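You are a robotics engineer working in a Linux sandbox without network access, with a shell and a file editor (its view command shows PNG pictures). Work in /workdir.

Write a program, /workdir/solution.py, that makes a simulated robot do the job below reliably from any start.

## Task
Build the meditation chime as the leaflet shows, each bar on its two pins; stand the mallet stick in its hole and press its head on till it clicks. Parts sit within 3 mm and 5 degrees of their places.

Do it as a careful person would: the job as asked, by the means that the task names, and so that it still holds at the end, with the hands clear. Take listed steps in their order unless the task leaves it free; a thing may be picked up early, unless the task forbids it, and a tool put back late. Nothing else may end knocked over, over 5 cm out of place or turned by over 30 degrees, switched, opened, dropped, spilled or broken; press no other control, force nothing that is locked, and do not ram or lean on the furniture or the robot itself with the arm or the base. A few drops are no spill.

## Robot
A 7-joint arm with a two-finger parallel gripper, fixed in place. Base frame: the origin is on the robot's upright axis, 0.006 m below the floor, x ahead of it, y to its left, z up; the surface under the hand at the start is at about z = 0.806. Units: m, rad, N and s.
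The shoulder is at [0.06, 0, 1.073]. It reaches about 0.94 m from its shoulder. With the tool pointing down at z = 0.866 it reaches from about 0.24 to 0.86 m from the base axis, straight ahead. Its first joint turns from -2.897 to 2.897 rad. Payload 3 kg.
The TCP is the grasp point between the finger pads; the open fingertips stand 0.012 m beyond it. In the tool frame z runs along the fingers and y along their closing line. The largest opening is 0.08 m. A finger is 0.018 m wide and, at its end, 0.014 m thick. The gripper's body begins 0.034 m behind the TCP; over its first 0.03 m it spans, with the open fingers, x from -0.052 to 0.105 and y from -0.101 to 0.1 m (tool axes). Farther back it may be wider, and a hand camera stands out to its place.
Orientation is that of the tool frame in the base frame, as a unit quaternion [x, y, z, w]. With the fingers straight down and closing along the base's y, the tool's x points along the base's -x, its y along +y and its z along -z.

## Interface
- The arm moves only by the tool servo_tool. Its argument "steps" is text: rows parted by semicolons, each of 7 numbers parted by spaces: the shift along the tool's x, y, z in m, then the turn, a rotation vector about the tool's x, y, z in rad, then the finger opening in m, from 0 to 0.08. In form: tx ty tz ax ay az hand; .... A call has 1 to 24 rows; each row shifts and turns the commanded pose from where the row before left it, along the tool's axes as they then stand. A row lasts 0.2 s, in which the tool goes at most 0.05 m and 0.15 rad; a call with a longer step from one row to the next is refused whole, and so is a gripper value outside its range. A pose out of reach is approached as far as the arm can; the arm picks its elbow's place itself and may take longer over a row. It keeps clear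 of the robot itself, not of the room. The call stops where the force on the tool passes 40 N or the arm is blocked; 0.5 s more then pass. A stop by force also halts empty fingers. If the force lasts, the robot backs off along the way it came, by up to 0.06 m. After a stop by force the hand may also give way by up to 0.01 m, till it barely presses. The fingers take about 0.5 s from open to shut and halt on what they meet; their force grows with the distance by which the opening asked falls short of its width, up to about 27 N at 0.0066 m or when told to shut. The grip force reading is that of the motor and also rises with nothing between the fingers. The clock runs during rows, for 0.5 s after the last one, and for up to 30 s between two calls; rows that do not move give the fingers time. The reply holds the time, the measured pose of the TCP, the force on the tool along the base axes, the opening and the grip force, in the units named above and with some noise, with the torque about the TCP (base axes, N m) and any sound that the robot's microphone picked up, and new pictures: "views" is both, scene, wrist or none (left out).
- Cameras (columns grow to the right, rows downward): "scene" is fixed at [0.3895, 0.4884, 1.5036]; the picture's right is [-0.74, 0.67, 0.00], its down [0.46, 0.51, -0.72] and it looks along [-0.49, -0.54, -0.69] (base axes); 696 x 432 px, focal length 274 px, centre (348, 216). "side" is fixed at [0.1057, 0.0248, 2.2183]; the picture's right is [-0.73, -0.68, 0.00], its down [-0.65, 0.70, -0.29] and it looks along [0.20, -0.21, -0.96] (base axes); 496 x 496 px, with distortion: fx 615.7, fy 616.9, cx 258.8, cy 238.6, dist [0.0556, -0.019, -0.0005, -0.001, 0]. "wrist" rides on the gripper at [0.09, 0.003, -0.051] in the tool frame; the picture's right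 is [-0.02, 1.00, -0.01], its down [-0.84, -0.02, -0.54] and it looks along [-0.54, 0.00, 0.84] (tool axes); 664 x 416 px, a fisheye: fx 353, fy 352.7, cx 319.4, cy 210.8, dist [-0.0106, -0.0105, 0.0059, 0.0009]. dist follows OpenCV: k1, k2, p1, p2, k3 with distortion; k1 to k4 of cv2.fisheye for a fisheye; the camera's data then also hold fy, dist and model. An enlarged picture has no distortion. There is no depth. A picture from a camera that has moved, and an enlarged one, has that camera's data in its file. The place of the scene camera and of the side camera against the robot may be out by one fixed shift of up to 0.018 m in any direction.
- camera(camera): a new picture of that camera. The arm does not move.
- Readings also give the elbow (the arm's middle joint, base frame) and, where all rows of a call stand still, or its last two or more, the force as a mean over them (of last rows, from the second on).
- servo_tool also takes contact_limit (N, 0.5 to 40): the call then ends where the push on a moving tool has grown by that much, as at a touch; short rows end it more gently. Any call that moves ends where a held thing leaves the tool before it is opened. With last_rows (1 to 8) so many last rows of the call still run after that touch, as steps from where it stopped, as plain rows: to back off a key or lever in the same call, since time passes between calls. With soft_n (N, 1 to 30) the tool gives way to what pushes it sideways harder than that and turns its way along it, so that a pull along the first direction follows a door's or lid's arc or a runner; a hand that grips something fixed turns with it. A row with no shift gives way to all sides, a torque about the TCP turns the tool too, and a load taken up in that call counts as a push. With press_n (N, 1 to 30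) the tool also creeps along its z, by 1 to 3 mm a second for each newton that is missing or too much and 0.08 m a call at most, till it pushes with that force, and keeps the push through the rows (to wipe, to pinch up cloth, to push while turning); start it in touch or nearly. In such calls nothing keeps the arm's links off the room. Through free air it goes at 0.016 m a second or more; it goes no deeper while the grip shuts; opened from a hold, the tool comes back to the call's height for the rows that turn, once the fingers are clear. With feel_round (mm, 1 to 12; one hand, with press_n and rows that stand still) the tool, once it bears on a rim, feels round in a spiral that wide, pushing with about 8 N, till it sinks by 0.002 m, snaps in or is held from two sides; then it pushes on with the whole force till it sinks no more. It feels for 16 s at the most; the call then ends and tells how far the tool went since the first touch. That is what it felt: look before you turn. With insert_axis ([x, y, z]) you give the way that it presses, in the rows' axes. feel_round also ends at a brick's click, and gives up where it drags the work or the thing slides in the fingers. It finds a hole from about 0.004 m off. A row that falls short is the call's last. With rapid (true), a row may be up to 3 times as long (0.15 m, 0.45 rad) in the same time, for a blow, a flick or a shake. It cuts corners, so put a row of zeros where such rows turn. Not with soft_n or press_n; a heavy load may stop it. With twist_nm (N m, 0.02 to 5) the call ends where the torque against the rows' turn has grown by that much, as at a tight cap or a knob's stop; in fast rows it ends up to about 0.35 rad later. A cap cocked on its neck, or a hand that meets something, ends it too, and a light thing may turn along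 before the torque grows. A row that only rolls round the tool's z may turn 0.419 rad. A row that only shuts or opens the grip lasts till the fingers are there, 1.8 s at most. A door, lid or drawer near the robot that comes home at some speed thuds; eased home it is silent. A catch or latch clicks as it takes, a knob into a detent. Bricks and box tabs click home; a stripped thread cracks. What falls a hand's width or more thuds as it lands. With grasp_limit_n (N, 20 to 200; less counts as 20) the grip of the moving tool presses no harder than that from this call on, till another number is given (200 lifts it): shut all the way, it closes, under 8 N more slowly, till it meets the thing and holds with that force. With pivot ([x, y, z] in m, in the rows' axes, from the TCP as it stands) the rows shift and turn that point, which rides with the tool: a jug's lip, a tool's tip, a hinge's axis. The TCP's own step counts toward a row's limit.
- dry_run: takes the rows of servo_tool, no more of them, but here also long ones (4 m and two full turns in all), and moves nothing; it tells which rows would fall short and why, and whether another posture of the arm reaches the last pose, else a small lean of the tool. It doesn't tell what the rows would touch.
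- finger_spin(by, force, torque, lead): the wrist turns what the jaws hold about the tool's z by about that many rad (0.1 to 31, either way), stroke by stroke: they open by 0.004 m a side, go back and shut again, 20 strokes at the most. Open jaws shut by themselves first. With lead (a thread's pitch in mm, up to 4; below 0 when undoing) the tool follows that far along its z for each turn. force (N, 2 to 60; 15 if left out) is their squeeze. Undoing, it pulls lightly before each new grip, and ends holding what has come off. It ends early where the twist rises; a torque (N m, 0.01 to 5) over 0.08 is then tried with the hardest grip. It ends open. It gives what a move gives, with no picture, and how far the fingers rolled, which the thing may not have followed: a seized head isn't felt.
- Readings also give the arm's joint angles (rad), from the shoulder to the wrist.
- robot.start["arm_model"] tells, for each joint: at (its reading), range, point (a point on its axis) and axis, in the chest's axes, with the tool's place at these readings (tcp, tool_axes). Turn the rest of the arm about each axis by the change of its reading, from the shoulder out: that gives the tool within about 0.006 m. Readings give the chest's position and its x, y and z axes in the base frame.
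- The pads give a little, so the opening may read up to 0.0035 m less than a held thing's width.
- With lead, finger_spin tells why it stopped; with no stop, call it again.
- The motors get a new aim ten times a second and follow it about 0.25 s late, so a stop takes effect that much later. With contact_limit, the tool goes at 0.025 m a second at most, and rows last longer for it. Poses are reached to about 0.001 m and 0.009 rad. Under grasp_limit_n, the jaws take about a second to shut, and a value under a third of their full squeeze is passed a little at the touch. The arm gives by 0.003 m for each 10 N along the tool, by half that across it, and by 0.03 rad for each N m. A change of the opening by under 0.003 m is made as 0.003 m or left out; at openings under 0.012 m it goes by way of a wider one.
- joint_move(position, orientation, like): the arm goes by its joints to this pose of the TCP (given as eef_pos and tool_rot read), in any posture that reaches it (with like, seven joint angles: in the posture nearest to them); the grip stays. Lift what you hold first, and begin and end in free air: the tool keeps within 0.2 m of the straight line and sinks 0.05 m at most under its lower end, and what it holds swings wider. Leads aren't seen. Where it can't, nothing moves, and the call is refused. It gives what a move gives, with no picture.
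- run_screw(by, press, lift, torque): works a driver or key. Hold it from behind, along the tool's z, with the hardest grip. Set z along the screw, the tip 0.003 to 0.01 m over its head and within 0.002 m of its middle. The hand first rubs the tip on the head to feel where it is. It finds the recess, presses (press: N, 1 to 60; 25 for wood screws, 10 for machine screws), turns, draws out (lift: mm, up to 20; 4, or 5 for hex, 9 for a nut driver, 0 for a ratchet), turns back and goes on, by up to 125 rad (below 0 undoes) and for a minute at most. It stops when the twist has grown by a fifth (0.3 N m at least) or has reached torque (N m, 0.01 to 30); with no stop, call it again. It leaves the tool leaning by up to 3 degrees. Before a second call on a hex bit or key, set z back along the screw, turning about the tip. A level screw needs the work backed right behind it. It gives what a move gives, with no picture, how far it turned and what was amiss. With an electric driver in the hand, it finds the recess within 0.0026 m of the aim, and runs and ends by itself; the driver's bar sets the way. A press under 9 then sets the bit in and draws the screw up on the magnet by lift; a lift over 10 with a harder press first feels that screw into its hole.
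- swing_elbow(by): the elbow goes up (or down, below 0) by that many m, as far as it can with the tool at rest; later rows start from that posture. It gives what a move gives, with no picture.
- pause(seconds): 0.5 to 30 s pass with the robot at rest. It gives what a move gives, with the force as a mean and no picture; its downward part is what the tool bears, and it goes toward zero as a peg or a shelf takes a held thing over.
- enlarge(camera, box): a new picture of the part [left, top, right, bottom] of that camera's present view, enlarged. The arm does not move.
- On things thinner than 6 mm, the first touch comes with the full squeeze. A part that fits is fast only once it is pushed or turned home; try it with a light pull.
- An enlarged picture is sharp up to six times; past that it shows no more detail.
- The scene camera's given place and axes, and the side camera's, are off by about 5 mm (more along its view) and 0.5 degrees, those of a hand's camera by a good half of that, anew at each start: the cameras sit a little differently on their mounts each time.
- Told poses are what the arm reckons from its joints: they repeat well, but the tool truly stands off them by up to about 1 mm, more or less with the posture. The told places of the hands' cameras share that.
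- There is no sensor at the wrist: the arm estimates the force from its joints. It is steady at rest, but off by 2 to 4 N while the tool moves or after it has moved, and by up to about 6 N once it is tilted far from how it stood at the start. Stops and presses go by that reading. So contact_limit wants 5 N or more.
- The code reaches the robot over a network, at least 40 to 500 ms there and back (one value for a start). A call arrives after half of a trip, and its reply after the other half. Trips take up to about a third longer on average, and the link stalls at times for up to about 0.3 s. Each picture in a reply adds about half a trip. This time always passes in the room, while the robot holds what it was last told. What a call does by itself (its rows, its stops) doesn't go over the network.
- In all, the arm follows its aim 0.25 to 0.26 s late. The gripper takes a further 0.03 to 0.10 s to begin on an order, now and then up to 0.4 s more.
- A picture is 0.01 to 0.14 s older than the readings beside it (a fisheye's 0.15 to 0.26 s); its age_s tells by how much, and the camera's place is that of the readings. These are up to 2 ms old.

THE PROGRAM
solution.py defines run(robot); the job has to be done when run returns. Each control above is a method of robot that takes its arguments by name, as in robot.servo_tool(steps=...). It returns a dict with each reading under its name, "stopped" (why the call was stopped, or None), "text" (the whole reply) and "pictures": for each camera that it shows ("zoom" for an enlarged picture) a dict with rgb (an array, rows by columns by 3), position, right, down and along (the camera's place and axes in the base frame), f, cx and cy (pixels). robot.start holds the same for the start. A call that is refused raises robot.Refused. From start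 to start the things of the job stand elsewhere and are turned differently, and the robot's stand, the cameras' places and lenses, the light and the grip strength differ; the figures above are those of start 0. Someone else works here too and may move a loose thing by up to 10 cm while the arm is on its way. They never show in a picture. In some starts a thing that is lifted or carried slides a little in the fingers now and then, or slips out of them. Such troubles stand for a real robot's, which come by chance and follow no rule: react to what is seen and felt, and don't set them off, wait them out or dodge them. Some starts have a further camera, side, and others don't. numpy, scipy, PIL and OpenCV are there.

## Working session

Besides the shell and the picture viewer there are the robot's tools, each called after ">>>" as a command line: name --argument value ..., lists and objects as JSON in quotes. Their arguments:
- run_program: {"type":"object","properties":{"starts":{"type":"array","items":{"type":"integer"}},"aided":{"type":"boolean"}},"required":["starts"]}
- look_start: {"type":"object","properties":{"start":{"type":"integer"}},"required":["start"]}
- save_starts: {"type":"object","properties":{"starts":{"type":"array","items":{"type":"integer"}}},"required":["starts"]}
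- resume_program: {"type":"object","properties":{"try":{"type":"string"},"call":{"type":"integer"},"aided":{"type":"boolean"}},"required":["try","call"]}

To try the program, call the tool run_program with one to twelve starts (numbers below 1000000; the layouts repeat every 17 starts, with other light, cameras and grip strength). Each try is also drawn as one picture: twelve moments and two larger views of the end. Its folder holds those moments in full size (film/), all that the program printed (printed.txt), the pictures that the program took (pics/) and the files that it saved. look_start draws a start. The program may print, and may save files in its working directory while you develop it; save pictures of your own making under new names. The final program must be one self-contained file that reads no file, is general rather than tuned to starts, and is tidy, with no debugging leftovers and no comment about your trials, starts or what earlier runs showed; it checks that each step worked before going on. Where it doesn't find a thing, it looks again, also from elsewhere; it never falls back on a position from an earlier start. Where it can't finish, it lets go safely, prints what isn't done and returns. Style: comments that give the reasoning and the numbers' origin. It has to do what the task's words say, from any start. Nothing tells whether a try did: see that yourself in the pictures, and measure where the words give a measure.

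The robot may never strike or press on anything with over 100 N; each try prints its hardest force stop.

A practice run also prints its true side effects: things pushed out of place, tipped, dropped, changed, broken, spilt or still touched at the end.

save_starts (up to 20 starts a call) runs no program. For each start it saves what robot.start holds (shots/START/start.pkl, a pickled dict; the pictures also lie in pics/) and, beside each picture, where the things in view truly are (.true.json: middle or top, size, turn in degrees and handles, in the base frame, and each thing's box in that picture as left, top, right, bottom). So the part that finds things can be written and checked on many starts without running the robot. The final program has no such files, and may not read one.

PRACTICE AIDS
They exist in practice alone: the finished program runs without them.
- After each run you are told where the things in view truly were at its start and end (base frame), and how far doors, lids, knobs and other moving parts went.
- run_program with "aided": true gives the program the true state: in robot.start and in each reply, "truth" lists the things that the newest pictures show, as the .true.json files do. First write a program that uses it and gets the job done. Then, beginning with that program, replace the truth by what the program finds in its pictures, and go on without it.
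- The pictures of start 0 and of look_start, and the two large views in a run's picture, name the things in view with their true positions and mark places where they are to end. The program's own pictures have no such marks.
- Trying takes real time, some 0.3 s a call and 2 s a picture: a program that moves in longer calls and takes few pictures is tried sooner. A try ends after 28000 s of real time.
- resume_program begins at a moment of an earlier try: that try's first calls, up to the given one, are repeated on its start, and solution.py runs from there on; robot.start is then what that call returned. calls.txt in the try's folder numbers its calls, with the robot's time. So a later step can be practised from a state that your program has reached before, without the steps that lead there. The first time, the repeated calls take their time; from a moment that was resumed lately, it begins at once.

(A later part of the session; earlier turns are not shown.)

View /workdir/v/a.png

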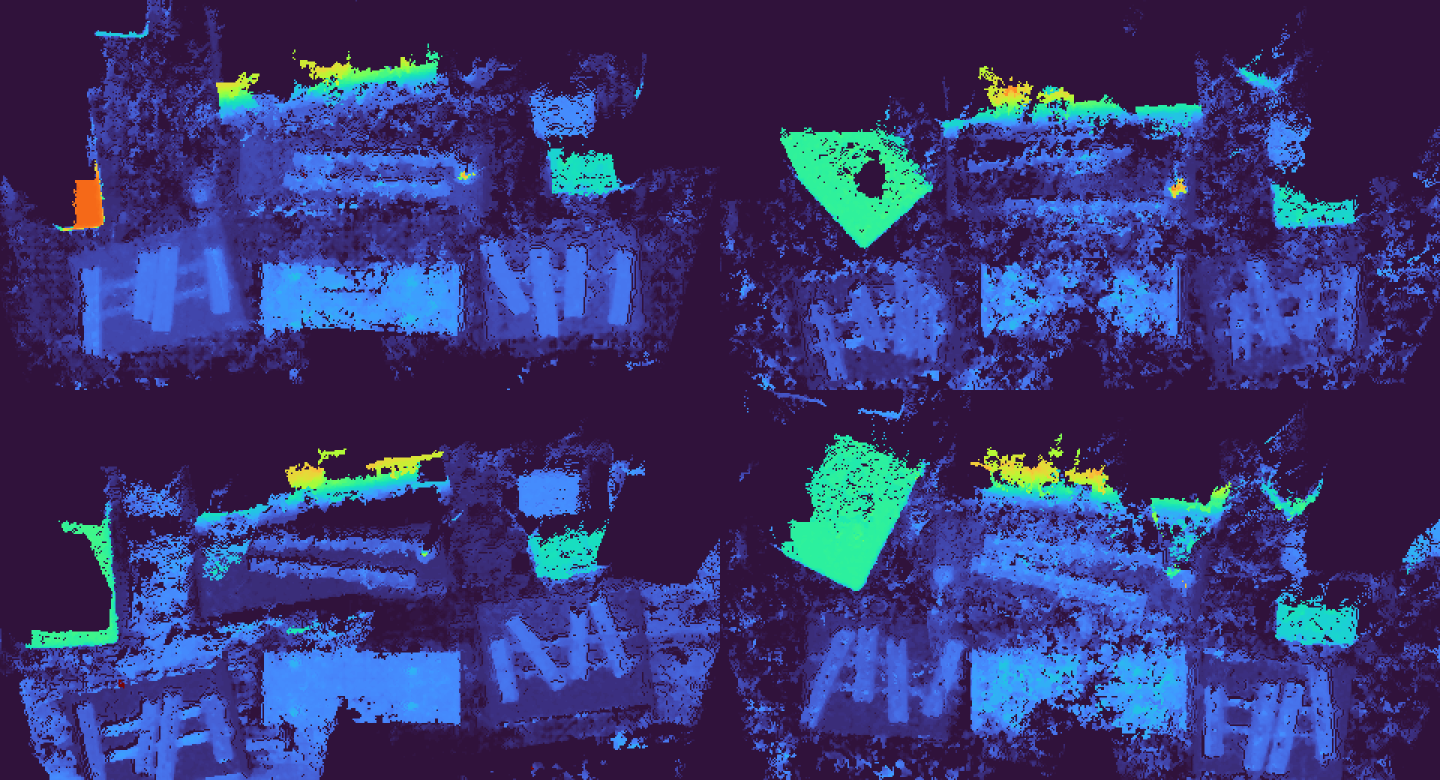

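```bash
cd /workdir; ls; wc -l src/*; cat src/00_head.py src/10_geometry.py src/15_parts.py
```

```text
all.txt
dev
explib.py
geo_fit.py
geo_lib.py
pics
runs
shots
solution.py
src
start0
tile.py
v
   26 src/00_head.py
   44 src/10_geometry.py
  188 src/15_parts.py
  247 src/20_view.py
   96 src/40_arm.py
  601 total
"""Build the meditation chime: two bridges, eight bars, the mallet stick and its head.

Everything is measured with the hand camera. Each part is a small model of convex
solids. It is found by its outline on the bench and then fitted to the edges in the
pictures: where it lies, once more in the fingers, and again on its seat. Views of the
base from several sides first give the kit's size and the error of the camera's mount.
"""
import itertools

import cv2
import numpy as np
from scipy import fft
from scipy.optimize import least_squares
from scipy.spatial import ConvexHull
from scipy.spatial.transform import Rotation

MM = 0.001
UP = np.array([0.0, 0.0, 1.0])

# From the robot's description.
WIDE = 0.08            # largest opening
MAX_ROWS = 24          # rows in one servo_tool call
FINGERTIP = 0.012      # fingertips beyond the TCP
BENCH_GUESS = 0.80     # only where the first search looks; the true height is measured


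# ---------------------------------------------------------------------------
# Poses (4 x 4 matrices)
# ---------------------------------------------------------------------------

def unit(v):
    return v / np.maximum(np.linalg.norm(v, axis=-1, keepdims=True), 1e-12)


def wrap(angle):
    return (angle + np.pi) % (2 * np.pi) - np.pi


def pose(shift=(0, 0, 0), turn=(0, 0, 0)):
    """A pose from its origin and a rotation vector or matrix."""
    result = np.eye(4)
    turn = np.asarray(turn, float)
    result[:3, :3] = turn if turn.ndim == 2 else cv2.Rodrigues(turn)[0]
    result[:3, 3] = shift
    return result


def inverse(frame):
    return pose(-frame[:3, 3] @ frame[:3, :3], frame[:3, :3].T)


def carry(frame, points):
    """Points given in a frame, expressed in that frame's parent."""
    return np.asarray(points) @ frame[:3, :3].T + frame[:3, 3]


def difference(start, end):
    """Shift and rotation vector from one pose to another, in the first one's axes."""
    step = inverse(start) @ end
    return np.r_[step[:3, 3], Rotation.from_matrix(step[:3, :3]).as_rotvec()]


def heading(v):
    return np.arctan2(v[1], v[0])


def raised(frame, height):
    return pose(UP * height) @ frame


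# ---------------------------------------------------------------------------
# Models. Lengths are in mm, measured in enlarged pictures of the kit and scaled to a
# pin pitch of 34 mm. All parts of a kit share one size factor, found anew in each run.
# ---------------------------------------------------------------------------

PITCH = 34.0
FIRST_PIN = -132.3                          # along the base, from its middle
DOWELS = ((-115.3, 41.4), (88.7, 29.8))     # one bridge's pair; the other's is mirrored
STICK_HOLE = 144.3
BASE_HEIGHT, DOWEL_HEIGHT = 36.0, 12.4
BRIDGE_HEIGHT, FELT_HEIGHT, PIN_HEIGHT = 17.7, 2.0, 16.2
BAR_THICKNESS = 7.9
STICK_LENGTH, HOLDER_HEIGHT = 149.7, 19.5
HEAD_RADIUS, HEAD_FLAT = 14.0, 10.3         # the flat with the socket, below the centre
BOARD_HEIGHT, RAIL_HEIGHT = 8.0, 17.0       # what the loose parts lie on, over the bench

# The leaflet's order, longest bar first. A paint is a hue, its play (both in degrees)
# and a least saturation; it only guides the search, the length tells the bars apart.
BAR_PAINTS = {"red": (2, 16, 0.4), "orange": (27, 12, 0.62), "yellow": (52, 12, 0.6),
              "green": (120, 35, 0.3), "teal": (182, 24, 0.3), "blue": (228, 22, 0.35),
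              "purple": (283, 28, 0.3), "white": "white"}
HEAD_PAINT = (340, 22, 0.25)


class Part:
    """A rigid thing: convex solids, and flat outlines (marks) that face along its z."""

    def __init__(self, name, solids, marks=(), paint=None, turns=2):
        self.name, self.paint = name, paint
        self.turns = turns      # in how many turns about its z it looks alike; 0: in all
        self.drawing = ([np.vstack(solid) for solid in solids], [np.array(m, float) for m in marks])
        self.pose = None
        self.resize(1.0)

    def resize(self, size):
        self.solids, self.marks = ([p * size * MM for p in shapes] for shapes in self.drawing)
        self.planes = [np.unique(ConvexHull(s).equations.round(7), axis=0) for s in self.solids]
        self.corners = np.vstack(self.solids)

    @property
    def place(self):
        return self.pose[:3, 3]

    def distance(self, points):
        """How far the points are outside the part at least; negative inside."""
        local = carry(inverse(self.pose), points)
        return np.min([(local @ p[:, :3].T + p[:, 3]).max(axis=1) for p in self.planes], axis=0)

    def hides(self, points, eye):
        """Which of the points lie behind the part, seen from the eye."""
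        points, eye = carry(inverse(self.pose), points), carry(inverse(self.pose), eye)
        rays = unit(points - eye)
        hidden = np.zeros(len(points), bool)
        for solid, planes in zip(self.solids, self.planes):
            middle = solid.mean(axis=0)
            passes = np.linalg.norm(np.cross(rays, middle - eye), axis=1)
            near = np.flatnonzero(passes < np.linalg.norm(solid - middle, axis=1).max())
            # Shrunk by 0.05 mm, a solid doesn't hide its own outline.
            outside = points[near] @ planes[:, :3].T + planes[:, 3] + 0.05 * MM
            slope = (eye - points[near]) @ planes[:, :3].T + 1e-15
            crossing = -outside / slope
            enters = np.where(slope < 0, crossing, 0).max(axis=1, initial=0)
            hidden[near] |= enters < np.where(slope > 0, crossing, 1).min(axis=1, initial=1)
        return hidden

    def outline(self, eye):
        """Points and tangents along the silhouettes and marks, and each point's shape number."""
        eye = carry(inverse(self.pose), eye)
        loops = [mark for mark in self.marks if eye[2] > mark[0, 2]]
        for solid in self.solids:
            sight = unit(solid.mean(axis=0) - eye)
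            across = np.linalg.svd(sight[None])[2][1:]
            flat = (solid - eye) @ across.T / ((solid - eye) @ sight)[:, None]
            loops.append(solid[cv2.convexHull(np.float32(flat * 1000), returnPoints=False).ravel()])
        points, tangents, shapes = [], [], []
        for number, loop in enumerate(loops):
            sides = np.roll(loop, -1, axis=0) - loop
            lengths = np.linalg.norm(np.cross(sides, unit(loop - eye)), axis=1)
            ends = np.cumsum(lengths)
            # The limits keep a small hole from being outvoted by a long edge.
            count = int(np.clip(ends[-1] / (1.2 * MM), 24, 140))
            along = (np.arange(count) + 0.5) * ends[-1] / count
            side = np.searchsorted(ends, along)
            points.append(loop[side] + sides[side] * (1 - (ends[side] - along) / lengths[side])[:, None])
            tangents.append(unit(sides[side]))
            shapes.append(np.full(count, number))
        return (carry(self.pose, np.vstack(points)), np.vstack(tangents) @ self.pose[:3, :3].T,
                np.concatenate(shapes))

    def skin(self):
        """Points over the part's surface, some 3 mm apart, for clearance checks."""
        points = []
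        for solid in self.solids:
            lower, upper = np.split(solid, 2)
            if len(solid) == 8:
                low, high = solid.min(axis=0), solid.max(axis=0)
                grid = np.stack(np.meshgrid(*(np.linspace(a, b, int((b - a) / (3 * MM)) + 2)
                                              for a, b in zip(low, high))), -1).reshape(-1, 3)
                points.append(grid[np.any((grid == low) | (grid == high), axis=1)])
            else:
                steps = int(np.ptp(solid[:, 2]) / (3 * MM)) + 2
                points.extend(np.linspace(lower[::3], upper[::3], steps))
        return carry(self.pose, np.vstack(points))


def ring(x, y, z, radius):
    angles = np.arange(24) * np.pi / 12
    return np.column_stack([x + radius * np.cos(angles), y + radius * np.sin(angles), np.full(24, z)])


def rod(x, y, *levels):
    """A round solid from (height, radius) pairs."""
    return [ring(x, y, z, radius) for z, radius in levels]


def plate(x0, x1, y0, y1, z):
    return np.array([(x0, y0, z), (x1, y0, z), (x1, y1, z), (x0, y1, z)], float)


def block(length, width, height):
    """Top and bottom of a box whose top's middle is the origin."""
    return [plate(-length / 2, length / 2, -width / 2, width / 2, z) for z in (0, -height)]


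def make_base():
    body = block(329, 123.1, 34)
    dowels = [rod(x, side * y, (0, 3), (5, 3), (10.6, 3), (DOWEL_HEIGHT, 1.95))
              for x, y in DOWELS for side in (-1, 1)]
    black_wedge = [(-133.5, -20, 0), (106.8, -8, 0), (106.8, 8, 0), (-133.5, 20, 0)]
    return Part("base", [body] + dowels, [black_wedge, ring(STICK_HOLE, 0, 0, 5.95)], turns=1)


def make_bridge():
    body = block(271.6, 18.05, BRIDGE_HEIGHT)
    # A bridge runs 3.3 degrees askew on the base, so its own pitch is a little longer.
    pitch = PITCH * 1.0016
    pins = (np.arange(8) - 3.5) * pitch
    solids = [body] + [rod(x, 0, (0, 6.8), (FELT_HEIGHT, 6.8)) for x in pins]
    solids += [rod(x, 0, (FELT_HEIGHT, 1.9), (8, 1.9), (14.7, 1.9), (PIN_HEIGHT, 0.95)) for x in pins]
    return Part("bridge", solids, [ring(side * 3 * pitch, 0, 0, 3.47) for side in (-1, 1)])


def make_bar(number, colour):
    length = 153.4 - 6.97 * number
    # The holes are at the nodes of the bar's first mode, 0.224 of its length from the ends.
    holes = [ring(side * 0.2765 * length, 0, 0, 3.03) for side in (-1, 1)]
    return Part(colour + " bar", [block(length, 20, BAR_THICKNESS)], holes, BAR_PAINTS[colour])


def make_stick():
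    """The origin is the middle of the top end."""
    foot = -STICK_LENGTH
    shaft = rod(0, 0, (foot + 52, 4.03), (foot + 100, 4.03), (-1.9, 4.03), (0, 2.85))
    sleeve = rod(0, 0, (foot, 4), (foot + 2, 5.5), (foot + 48, 5.5), (foot + 52, 4.03))
    return Part("stick", [shaft, sleeve], turns=0)


def make_holder():
    return Part("stick's holder", [rod(0, 0, (-HOLDER_HEIGHT, 15.1), (0, 15.1))],
                [ring(0, 0, 0, 6)], turns=0)


def make_head():
    """The origin is the ball's centre."""
    latitudes = np.linspace(-np.arcsin(HEAD_FLAT / HEAD_RADIUS), 1.5, 14)
    levels = zip(HEAD_RADIUS * np.sin(latitudes), HEAD_RADIUS * np.cos(latitudes))
    return Part("head", [rod(0, 0, *levels)], paint=HEAD_PAINT, turns=0)


def make_hand(opening, tool, fingers=True, body=True):
    """The gripper in the tool frame, from the description and from pictures of it."""
    solids = []
    for side in (-1, 1) * fingers:
        def level(half_width, inner, outer, z):
            pad = opening / 2 / MM
            return plate(-half_width, half_width, side * (pad + inner), side * (pad + outer), z)
        solids += [[level(9, 0, 14.3, 12), level(9, 0, 14.3, -6)],
                   [level(10, 8, 15.5, -6), level(11, 11, 26, -23), level(11, 11, 26, -34)]]
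    if body:
        solids += [[plate(-20, 20, -101, 101, -34), plate(-29, 29, -103, 103, -108)],
                   [plate(-53, -25, -50, 50, -46), plate(-53, -25, -50, 50, -84)],
                   [plate(76, 110, -17, 17, -48), plate(25, 110, -17, 17, -98)],
                   [plate(-48, 48, -90, 90, -108), plate(-70, 70, -90, 90, -260)]]
    hand = Part("hand", solids)
    hand.pose = tool
    return hand
```

```bash
cd /workdir; cat src/20_view.py src/40_arm.py; cat dev/off.py dev/t1.py
```

```text
# ---------------------------------------------------------------------------
# Measuring in the hand camera's pictures
# ---------------------------------------------------------------------------

def told_pose(picture):
    axes = np.column_stack([picture["right"], picture["down"], picture["along"]])
    return pose(picture["position"], Rotation.from_matrix(axes).as_matrix())


def lookup(image, pixels):
    return cv2.remap(image, np.float32(pixels), None, cv2.INTER_LINEAR, borderMode=cv2.BORDER_REPLICATE)


class View:
    """An enlarged picture (it has no distortion), with the hand as it then stood."""

    def __init__(self, picture, mount_error, hand):
        self.rgb = np.ascontiguousarray(picture["rgb"], np.uint8)
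        # Differences of logarithms are contrasts, alike in light and shade;
        # the offset keeps the grain in dark areas from counting as edges.
        self.log = np.log(self.rgb.astype(np.float32) + 25)
        self.f = picture["f"]
        self.centre = np.array([picture["cx"], picture["cy"]]) - 0.5
        self.told = told_pose(picture)
        self.pose = self.told @ mount_error
        self.hand = hand

    @property
    def eye(self):
        return self.pose[:3, 3]

    def project(self, points):
        local = (points - self.eye) @ self.pose[:3, :3]
        return local[..., :2] / np.maximum(local[..., 2:], MM) * self.f + self.centre

    def shows(self, points):
        """Which points fall inside the picture and beside the hand, by 15 mrad or more."""
        free = np.zeros(self.rgb.shape[:2], np.uint8)
        free[5:-5, 5:-5] = 1
        for solid in self.hand.solids[:5]:
            hull = cv2.convexHull(np.int32(self.project(carry(self.hand.pose, solid))))
            cv2.fillConvexPoly(free, hull, 0)
            cv2.polylines(free, [hull], True, 0, int(0.03 * self.f))
        pixels = np.clip(np.int32(self.project(points)), 0, np.array(free.shape[::-1]) - 1)
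        return free[pixels[..., 1], pixels[..., 0]] > 0

    def on_plane(self, frame, half, cell):
        """The picture laid onto a square in a frame's xy plane, and where it is valid."""
        steps = np.arange(-half, half, cell)
        grid = np.stack([*np.meshgrid(steps, steps), np.zeros((len(steps),) * 2)], axis=-1)
        points = carry(frame, grid)
        cell_pixels = cell * self.f / np.linalg.norm(frame[:3, 3] - self.eye)
        smooth = cv2.GaussianBlur(self.rgb, (0, 0), max(0.4 * cell_pixels, 0.3))
        return lookup(smooth, self.project(points)), self.shows(points), points


def nearest_edges(view, points, tangents, reach):
    """For each outline point, the likeliest edge across the outline within about `reach`.

    Gives the direction across, the edge's offset along it, a weight from 0 to 1 and
    the length that a pixel covers there.
    """
    across = unit(np.cross(tangents, points - view.eye))
    along = np.cross(unit(points - view.eye), across)
    pixels = view.project(points)
    per_across, per_along = ((view.project(points + 1e-4 * way) - pixels) / 1e-4 for way in (across, along))
    pixel = 1 / np.linalg.norm(per_across, axis=1)
    reach = np.maximum(reach, 1.2 * pixel)[:, None]
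    step = np.maximum(reach / 3, pixel[:, None])
    ticks = np.arange(-10, 11)
    line = pixels[:, None] + (per_across * step)[:, None] * ticks[:, None]
    profile = np.mean([lookup(view.log, line + (per_along * step * k)[:, None]) for k in (-1, -0.5, 0, 0.5, 1)], axis=0)
    contrast = np.linalg.norm(profile[:, 2:] - profile[:, :-2], axis=2)
    before, here, after = contrast[:, :-2], contrast[:, 1:-1], contrast[:, 2:]
    vertex = np.clip(0.5 * (before - after) / np.minimum(before - 2 * here + after, -1e-9), -1, 1)
    offsets = (ticks[2:-2] + vertex) * step
    # Wood grain has contrasts of about 0.1, the parts' outlines of 0.3 and more.
    strength = (here > before) * (here >= after) * here ** 2 / (here ** 2 + 0.15 ** 2)
    likelihood = strength * np.exp(-0.5 * (offsets / reach) ** 2)
    best = np.arange(len(points)), likelihood.argmax(axis=1)
    return across, offsets[best], likelihood[best] ** 2 / (likelihood.sum(axis=1) + 0.01), pixel


def visible_outline(parts, view, others):
    """The parts' outline where the view can see it, in the first part's frame."""
    outlines = [part.outline(view.eye) for part in parts]
    points, tangents = (np.vstack([outline[k] for outline in outlines]) for k in (0, 1))
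    shapes = np.concatenate([outline[2] + 100 * k for k, outline in enumerate(outlines)])
    seen = view.shows(points)
    for part in (*parts, *others):
        seen[seen] = ~part.hides(points[seen], view.eye)
    frame = parts[0].pose
    return carry(inverse(frame), points[seen]), tangents[seen] @ frame[:3, :3], shapes[seen]


def shift_parts(parts, new_pose):
    """Put the first part at a pose and take the others along."""
    motion = new_pose @ inverse(parts[0].pose)
    motion[:3, :3] = Rotation.from_matrix(motion[:3, :3]).as_matrix()
    for part in parts:
        part.pose = motion @ part.pose
    parts[0].pose = new_pose


def support(parts, views, others=()):
    """How much of the outline lies on edges, from 0 to 1; holes and pins count like bodies."""
    shares = []
    for view in views:
        points, tangents, shapes = visible_outline(parts, view, others)
        if len(points) >= 10:
            frame = parts[0].pose
            weight = nearest_edges(view, carry(frame, points), tangents @ frame[:3, :3].T, 0.4 * MM)[2]
            shares += [(np.mean(weight[shapes == s] > 0.25), min(np.sum(shapes == s), 40))
                       for s in np.unique(shapes)]
    return float(np.average([s[0] for s in shares], weights=[s[1] for s in shares])) if shares else 0.0


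def fit(parts, views, slack, others=(), reaches=(3, 1.5, 0.7, 0.35)):
    """Move the parts, as one body, till their outline lies on the pictures' edges.

    `slack` is how far the first part may be expected to shift (mm) and turn (mrad) along
    its own axes. The search for edges narrows through `reaches` (mm). Gives the support.
    """
    start = parts[0].pose
    stiffness = 1 / (np.array(slack) * MM) ** 2
    for reach in np.array(reaches) * MM:
        outlines = [(view, *visible_outline(parts, view, others)[:2]) for view in views]
        frame = parts[0].pose
        for _ in range(4):
            matrix, vector = np.diag(stiffness), stiffness * difference(frame, start)
            for view, points, tangents in outlines:
                if len(points) < 10:
                    continue
                across, offset, weight, pixel = nearest_edges(
                    view, carry(frame, points), tangents @ frame[:3, :3].T, reach)
                across = across @ frame[:3, :3]
                slopes = np.hstack([across, np.cross(points, across)])
                # Neighbouring points err together: a view counts as 60 free measurements.
                weight = weight * min(1, 60 / len(points)) / ((reach / 3) ** 2 + (pixel / 3) ** 2)
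                matrix += slopes.T @ (slopes * weight[:, None])
                vector += slopes.T @ (weight * offset)
            change = np.linalg.solve(matrix, vector)
            frame = frame @ pose(change[:3], change[3:])
        shift_parts(parts, frame)
    return support(parts, views, others)


def fit_from(starts, parts, views, slack, others=(), enough=0.8):
    """Fit from several poses and keep the best; stop early at one that is clearly right."""
    best, best_pose = 0.0, parts[0].pose
    for start in starts:
        shift_parts(parts, start)
        found = fit(parts, views, slack, others)
        if found > best + 0.01:
            best, best_pose = found, parts[0].pose
        if best > enough:
            break
    shift_parts(parts, best_pose)
    return best


def paint_likeness(rgb, paint):
    hue, saturation, value = cv2.split(cv2.cvtColor(np.float32(rgb / 255), cv2.COLOR_RGB2HSV))
    if paint == "white":
        return np.clip((0.4 - saturation) / 0.15, 0, 1) * np.clip((value / np.median(value) - 0.7) / 0.2, 0, 1)
    centre, play, least = paint
    off = np.degrees(wrap(np.radians(hue - centre)))
    return np.exp(-(off / play) ** 4) * np.clip((saturation - least) / 0.2 + 0.5, 0, 1)


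def search(part, view, middle, half, lying=np.eye(4), others=(), cell=2 * MM, count=3):
    """The likeliest (score, pose) of a part whose origin is about level with `middle`.

    The outline from above is matched, in every turn, against the picture laid onto
    that level. Edge directions are squared as complex numbers, so that it doesn't
    matter which side of an edge is the darker one.
    """
    rgb, valid, places = view.on_plane(pose(middle), half, cell)
    log = np.log(np.float32(rgb) + 25)
    slope = (cv2.Sobel(log, -1, 1, 0) + 1j * cv2.Sobel(log, -1, 0, 1)) / 4
    edges = valid * (slope ** 2).sum(axis=2) / ((abs(slope) ** 2).sum(axis=2) + 0.2 ** 2)
    paint = valid * paint_likeness(rgb, part.paint) if part.paint else None
    if part.paint and paint.sum() * cell ** 2 < (12 * MM) ** 2:
        return []

    kept = part.pose
    part.pose = lying if kept is None else kept
    shift_parts([part, *others], lying)
    points, tangents, _ = part.outline(10 * UP)
    seen = ~np.any([thing.hides(points, 10 * UP) for thing in (part, *others)], axis=0)
    shift_parts([part, *others], lying if kept is None else kept)
    part.pose = kept
    points, normals = points[seen] @ (1, 1j, 0) / cell, unit(tangents[seen, :2]) @ (1j, -1)

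    size = fft.next_fast_len(len(rgb) + int(abs(points).max()))

    def spectrum(at, values):
        stencil = np.zeros((size, size), np.complex64)
        np.add.at(stencil, (np.int32(at.imag.round()) % size, np.int32(at.real.round()) % size), values)
        return fft.fft2(stencil).conj() / len(at)

    edges = fft.fft2(np.complex64(edges), (size, size))
    paint = fft.fft2(np.complex64(paint), (size, size)) if part.paint else None
    turns = part.turns if lying[2, 2] > 0.9 else 1
    angles = np.arange(0, 2 * np.pi / turns, 1.6 / abs(points).max()) if turns else [0.0]
    score, turn = np.full(valid.shape, -1.0), np.zeros(valid.shape)
    for angle in angles:
        spin = np.exp(1j * angle)
        match = edges * spectrum(points * spin, (normals * spin) ** 2)
        if part.paint:
            # The paint has to fill the outline, and to end soon outside it.
            inner = np.r_[points * 0.85, points * 0.4]
            outer = points * (1 + 4 / abs(points.real).max()) + 1j * points.imag * 0.8 * (turns > 0)
            match = match / 2 + paint * (spectrum(inner * spin, 1) - spectrum(outer * spin, 0.7)) / 2
        match = fft.ifft2(match).real[:len(rgb), :len(rgb)]
        turn[match > score] = angle
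        score = np.maximum(score, match)
    found = []
    for _ in range(count):
        best = np.unravel_index(score.argmax(), score.shape)
        found.append((score[best], pose(places[best], (0, 0, turn[best])) @ lying))
        score[np.linalg.norm(places - places[best], axis=2) < 14 * MM] = -1
    return found


def stereo_points(first, second, middle, half):
    """Points on whatever stands on the bench, from two views side by side.

    Laid onto the bench's plane, the two pictures differ only by a shift along their
    baseline, which grows with a thing's height.
    """
    cell = 1.25 * MM
    frame = pose(middle, (0, 0, heading(second.eye - first.eye)))
    (left, left_valid, places), (right, right_valid, _) = (v.on_plane(frame, half, cell) for v in (first, second))
    right = np.uint8(np.clip(right * (left[left_valid].mean(0) / right[right_valid].mean(0)), 0, 255))
    matcher = cv2.StereoSGBM_create(-4, 80, 5, P1=300, P2=2400, disp12MaxDiff=1, uniquenessRatio=12,
                                    speckleWindowSize=400, speckleRange=1, mode=cv2.STEREO_SGBM_MODE_HH)
    pad = ((0, 0), (80, 4), (0, 0))
    shift = matcher.compute(np.pad(left, pad), np.pad(right, pad))[:, 80:-4] / 16
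    rows, columns = np.indices(shift.shape)
    left_valid, right_valid = (cv2.erode(np.uint8(v), np.ones((7, 7))) > 0 for v in (left_valid, right_valid))
    good = left_valid & right_valid[rows, np.clip(columns - np.int32(shift), 0, len(left) - 1)] & (shift > 0)
    good[1::2] = good[:, 1::2] = False
    share = shift[good] * cell / (shift[good] * cell + np.linalg.norm(second.eye - first.eye))
    return places[good] + (first.eye - places[good]) * share[:, None]


# ---------------------------------------------------------------------------
# The arm
# ---------------------------------------------------------------------------

def tool_pose(position, yaw, pitch=0.0):
    """Fingers down, the camera looking toward yaw; a positive pitch steepens its view."""
    return pose(position, (0, 0, yaw)) @ pose(turn=(0, np.pi + pitch, 0))


class Arm:
    """Turns poses in the base frame into the relative rows of servo_tool."""

    def __init__(self, robot):
        self.robot = robot
        self.read(robot.start)
        self.aim = self.tool.copy()
        self.opening = WIDE
        model = robot.start["arm_model"]
        self.shoulder = np.add(robot.start["chest position"], model["point"][1])
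        # With the fingers down, the last joint reads the arm's bearing less the tool's yaw.
        self.mid_twist = -np.mean(model["range"][6])

    def read(self, reply):
        self.reply = reply
        self.tool = pose(reply["eef_pos"], Rotation.from_quat(reply["tool_rot"]).as_matrix())
        self.gap = reply["finger_gap"]
        self.force = np.array(reply["force"])

    def bearing(self, point):
        return heading(point - self.shoulder)

    def lean_and_twist(self, tool):
        """The tool's lean off straight down, and its yaw counted from the wrist's mid-range."""
        axis = np.cross(-UP, tool[:3, 2])
        lean = unit(axis) * np.arctan2(np.linalg.norm(axis), -tool[2, 2])
        yaw = heading(pose(turn=-lean)[:3, :3] @ -tool[:3, 0])
        return lean, wrap(yaw - self.bearing(tool[:3, 3]) - self.mid_twist)

    def between(self, start, end, step, turn):
        """Poses on the straight way, turning round the side that the last joint allows."""
        (lean0, twist0), (lean1, twist1) = self.lean_and_twist(start), self.lean_and_twist(end)
        here, there = start[:3, 3], end[:3, 3]
        yaw = self.bearing(here) + self.mid_twist + twist0
        swing = twist1 - twist0 + wrap(self.bearing(there) - self.bearing(here))
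        angle = abs(swing) + np.linalg.norm(lean1 - lean0)
        count = int(max(np.linalg.norm(there - here) / step, angle / turn)) + 1
        return [pose(here + t * (there - here), lean0 + t * (lean1 - lean0))
                @ tool_pose((0, 0, 0), yaw + t * swing) for t in np.arange(1, count + 1) / count]

    def rows(self, path):
        steps = [difference(a, b) for a, b in zip([self.aim] + path, path)]
        return ";".join(" ".join(f"{x:.6f}" for x in (*step, self.opening)) for step in steps)

    def path(self, targets, step, turn):
        path = [self.aim]
        for target in targets:
            path += self.between(path[-1], target, step, turn)
        return path[1:]

    def move(self, *targets, step=0.045, **options):
        """Go through the poses; False if the call was stopped on the way."""
        # One still row lets the arm, which follows 0.25 s late, rest before any picture.
        path = self.path(targets, step, 0.14) + [targets[-1]]
        for first in range(0, len(path), MAX_ROWS):
            chunk = path[first:first + MAX_ROWS]
            self.read(self.robot.servo_tool(steps=self.rows(chunk), **options))
            if self.reply["stopped"]:
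                self.aim = self.tool.copy()
                return False
            self.aim = chunk[-1]
        # Beyond twice the stated 1 mm and 0.009 rad, it is the reckoned aim that is wrong.
        error = difference(self.aim, self.tool)
        if np.linalg.norm(error[:3]) > 2 * MM or np.linalg.norm(error[3:]) > 0.018:
            self.aim = self.tool.copy()
        return True

    def settle(self, target):
        """Reach a pose to about half of the motors' step of 1 mm and 0.009 rad."""
        for _ in range(4):
            shift = target[:3, 3] - self.tool[:3, 3]
            turn = self.tool[:3, :3] @ difference(self.tool, target)[3:]
            shift, turn = shift * (abs(shift) > 0.55 * MM), turn * (abs(turn) > 0.0052)
            if not shift.any() and not turn.any():
                break
            self.move(pose(self.aim[:3, 3] + 0.8 * shift, 0.8 * turn) @ pose(turn=self.aim[:3, :3]))
        self.aim = target

    def grip(self, opening):
        self.opening = float(np.clip(opening, 0, WIDE))
        self.read(self.robot.servo_tool(steps=self.rows([self.aim] * 3)))

    def can_reach(self, *targets):
        path = self.path(targets, 0.3, 0.8)[:MAX_ROWS]
        return "would fall short" not in self.robot.dry_run(steps=self.rows(path))


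import json,glob,sys,time,os
for f in sorted(glob.glob('/workdir/src/[0-3]*.py')): exec(compile(open(f).read(),f,'exec'))
np.set_printoptions(precision=2,suppress=True,linewidth=170)
def pic(f):
    d=json.load(open(f[:-4]+'.json')); d['rgb']=cv2.imread(f)[...,::-1].copy(); return d
def draw(view,parts,others=()):
    im=view.rgb[...,::-1].copy()
    for p in parts:
        if p.pose is None: continue
        P,T,_=visible_outline([p],view,[o for o in (*parts,*others) if o is not p and o.pose is not None])
        if not len(P): continue
        P=carry(p.pose,P); w=nearest_edges(view,P,T@p.pose[:3,:3].T,0.4*MM)[2]
        for q,ww in zip(view.project(P),w): cv2.circle(im,(int(q[0]*16),int(q[1]*16)),12,(0,255,0) if ww>0.25 else (255,0,255),-1,cv2.LINE_AA,4)
    return im
def sheet(ims,n,out,sc=1):
    ims=[cv2.resize(i,None,fx=sc,fy=sc,interpolation=cv2.INTER_AREA) for i in ims]
    while len(ims)%n: ims.append(ims[0]*0)
    cv2.imwrite(out,np.vstack([np.hstack(ims[i:i+n]) for i in range(0,len(ims),n)]))
exec(open('dev/off.py').read())
import pickle
ims=[]
for st in (0,3,6,13):
    D=f'runs/006_start{st}/'; T=json.load(open(D+'truth.json')); s0=pickle.load(open(f'shots/{st}/start.pkl','rb'))
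    mount=inverse(pose(s0['eef_pos'],Rotation.from_quat(s0['tool_rot']).as_matrix()))@told_pose(s0['pictures']['wrist'])
    Z=[pic(f) for f in sorted(glob.glob(D+'pics/*zoom.png'))]; Z=[View(z,np.eye(4),make_hand(0.08,told_pose(z)@inverse(mount))) for z in Z if z['f']>300]
    tb=[t for t in T if t['name']=='chime base'][0]; size=tb['size'][0]/0.329; desk=tb['foot_top_z'][0]
    base=make_base(); t0=time.time()
    print('==',st,size,[(round(float(s),2),(p[:2,3]-tb['centre'][:2])*1000,round(np.degrees(heading(p[:3,0]))-tb['yaw'])%360) for s,p in search(base,Z[0],np.r_[tb['centre'][:2],0.836],0.35,cell=4*MM)],time.time()-t0)
    bars=[make_bar(i,c) for i,c in enumerate(BAR_PAINTS)]
    tbars=sorted([t for t in T if t['name']=='chime bar'],key=lambda t:-t['size'][1])
    g=lambda n:[t for t in T if t['name']==n]
    for part,h,tr in [(b,25,[t]) for b,t in zip(bars,tbars)]+[(make_bridge(),26,g('pin bridge')),(make_holder(),27.5,g('mallet stick')),(make_head(),14,g('mallet head'))]:
        part.resize(size); R=[]; t0=time.time()
        for k in (4,6,8,10):
            v=Z[k]; z=desk+h*size*MM; a=v.pose[:3,2]; mid=v.eye+a*(z-v.eye[2])/a[2]
            R+=[(s,p,k) for s,p in search(part,v,mid,0.3)]
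        R.sort(key=lambda r:-r[0]); o=''; t1=time.time()
        for s,p,k in R[:6]:
            part.pose=p; e0=min(np.linalg.norm(p[:2,3]-t['centre'][:2]) for t in tr)
            f=fit([part],Z[k:k+2],[10,10,10,50,50,100]); e=min(np.linalg.norm(part.place[:2]-t['centre'][:2]) for t in tr)
            o+=f' | {s:.2f} {f:.2f} '+(f'{e*1000:.0f}' if e<0.02 else 'X')
        print(f'{part.name[:8]:8s}',o,f' {t1-t0:.1f}s {time.time()-t1:.1f}s')
    B=pose(np.r_[tb['centre'][:2],desk],(0,0,np.radians(tb['yaw']))); im=np.zeros((260,480),'f4')
    for k in (4,6,8,10):
        v=Z[k]; a=v.pose[:3,2]; mid=v.eye+a*(desk-v.eye[2])/a[2]
        if np.linalg.norm(Z[k].eye-Z[k+1].eye)<0.04: continue
        P=carry(inverse(B),stereo_points(Z[k],Z[k+1],mid,0.35)); i=np.int32(200-P[:,1]/0.0025); j=np.int32(P[:,0]/0.0025+240); ok=(i>=0)&(i<260)&(j>=0)&(j<480)
        np.maximum.at(im,(i[ok],j[ok]),P[ok,2])
    ims.append(cv2.applyColorMap(np.uint8(np.clip(im/0.2,0,1)*255),cv2.COLORMAP_TURBO))
sheet(ims,2,'v/a.png',1.5)
```

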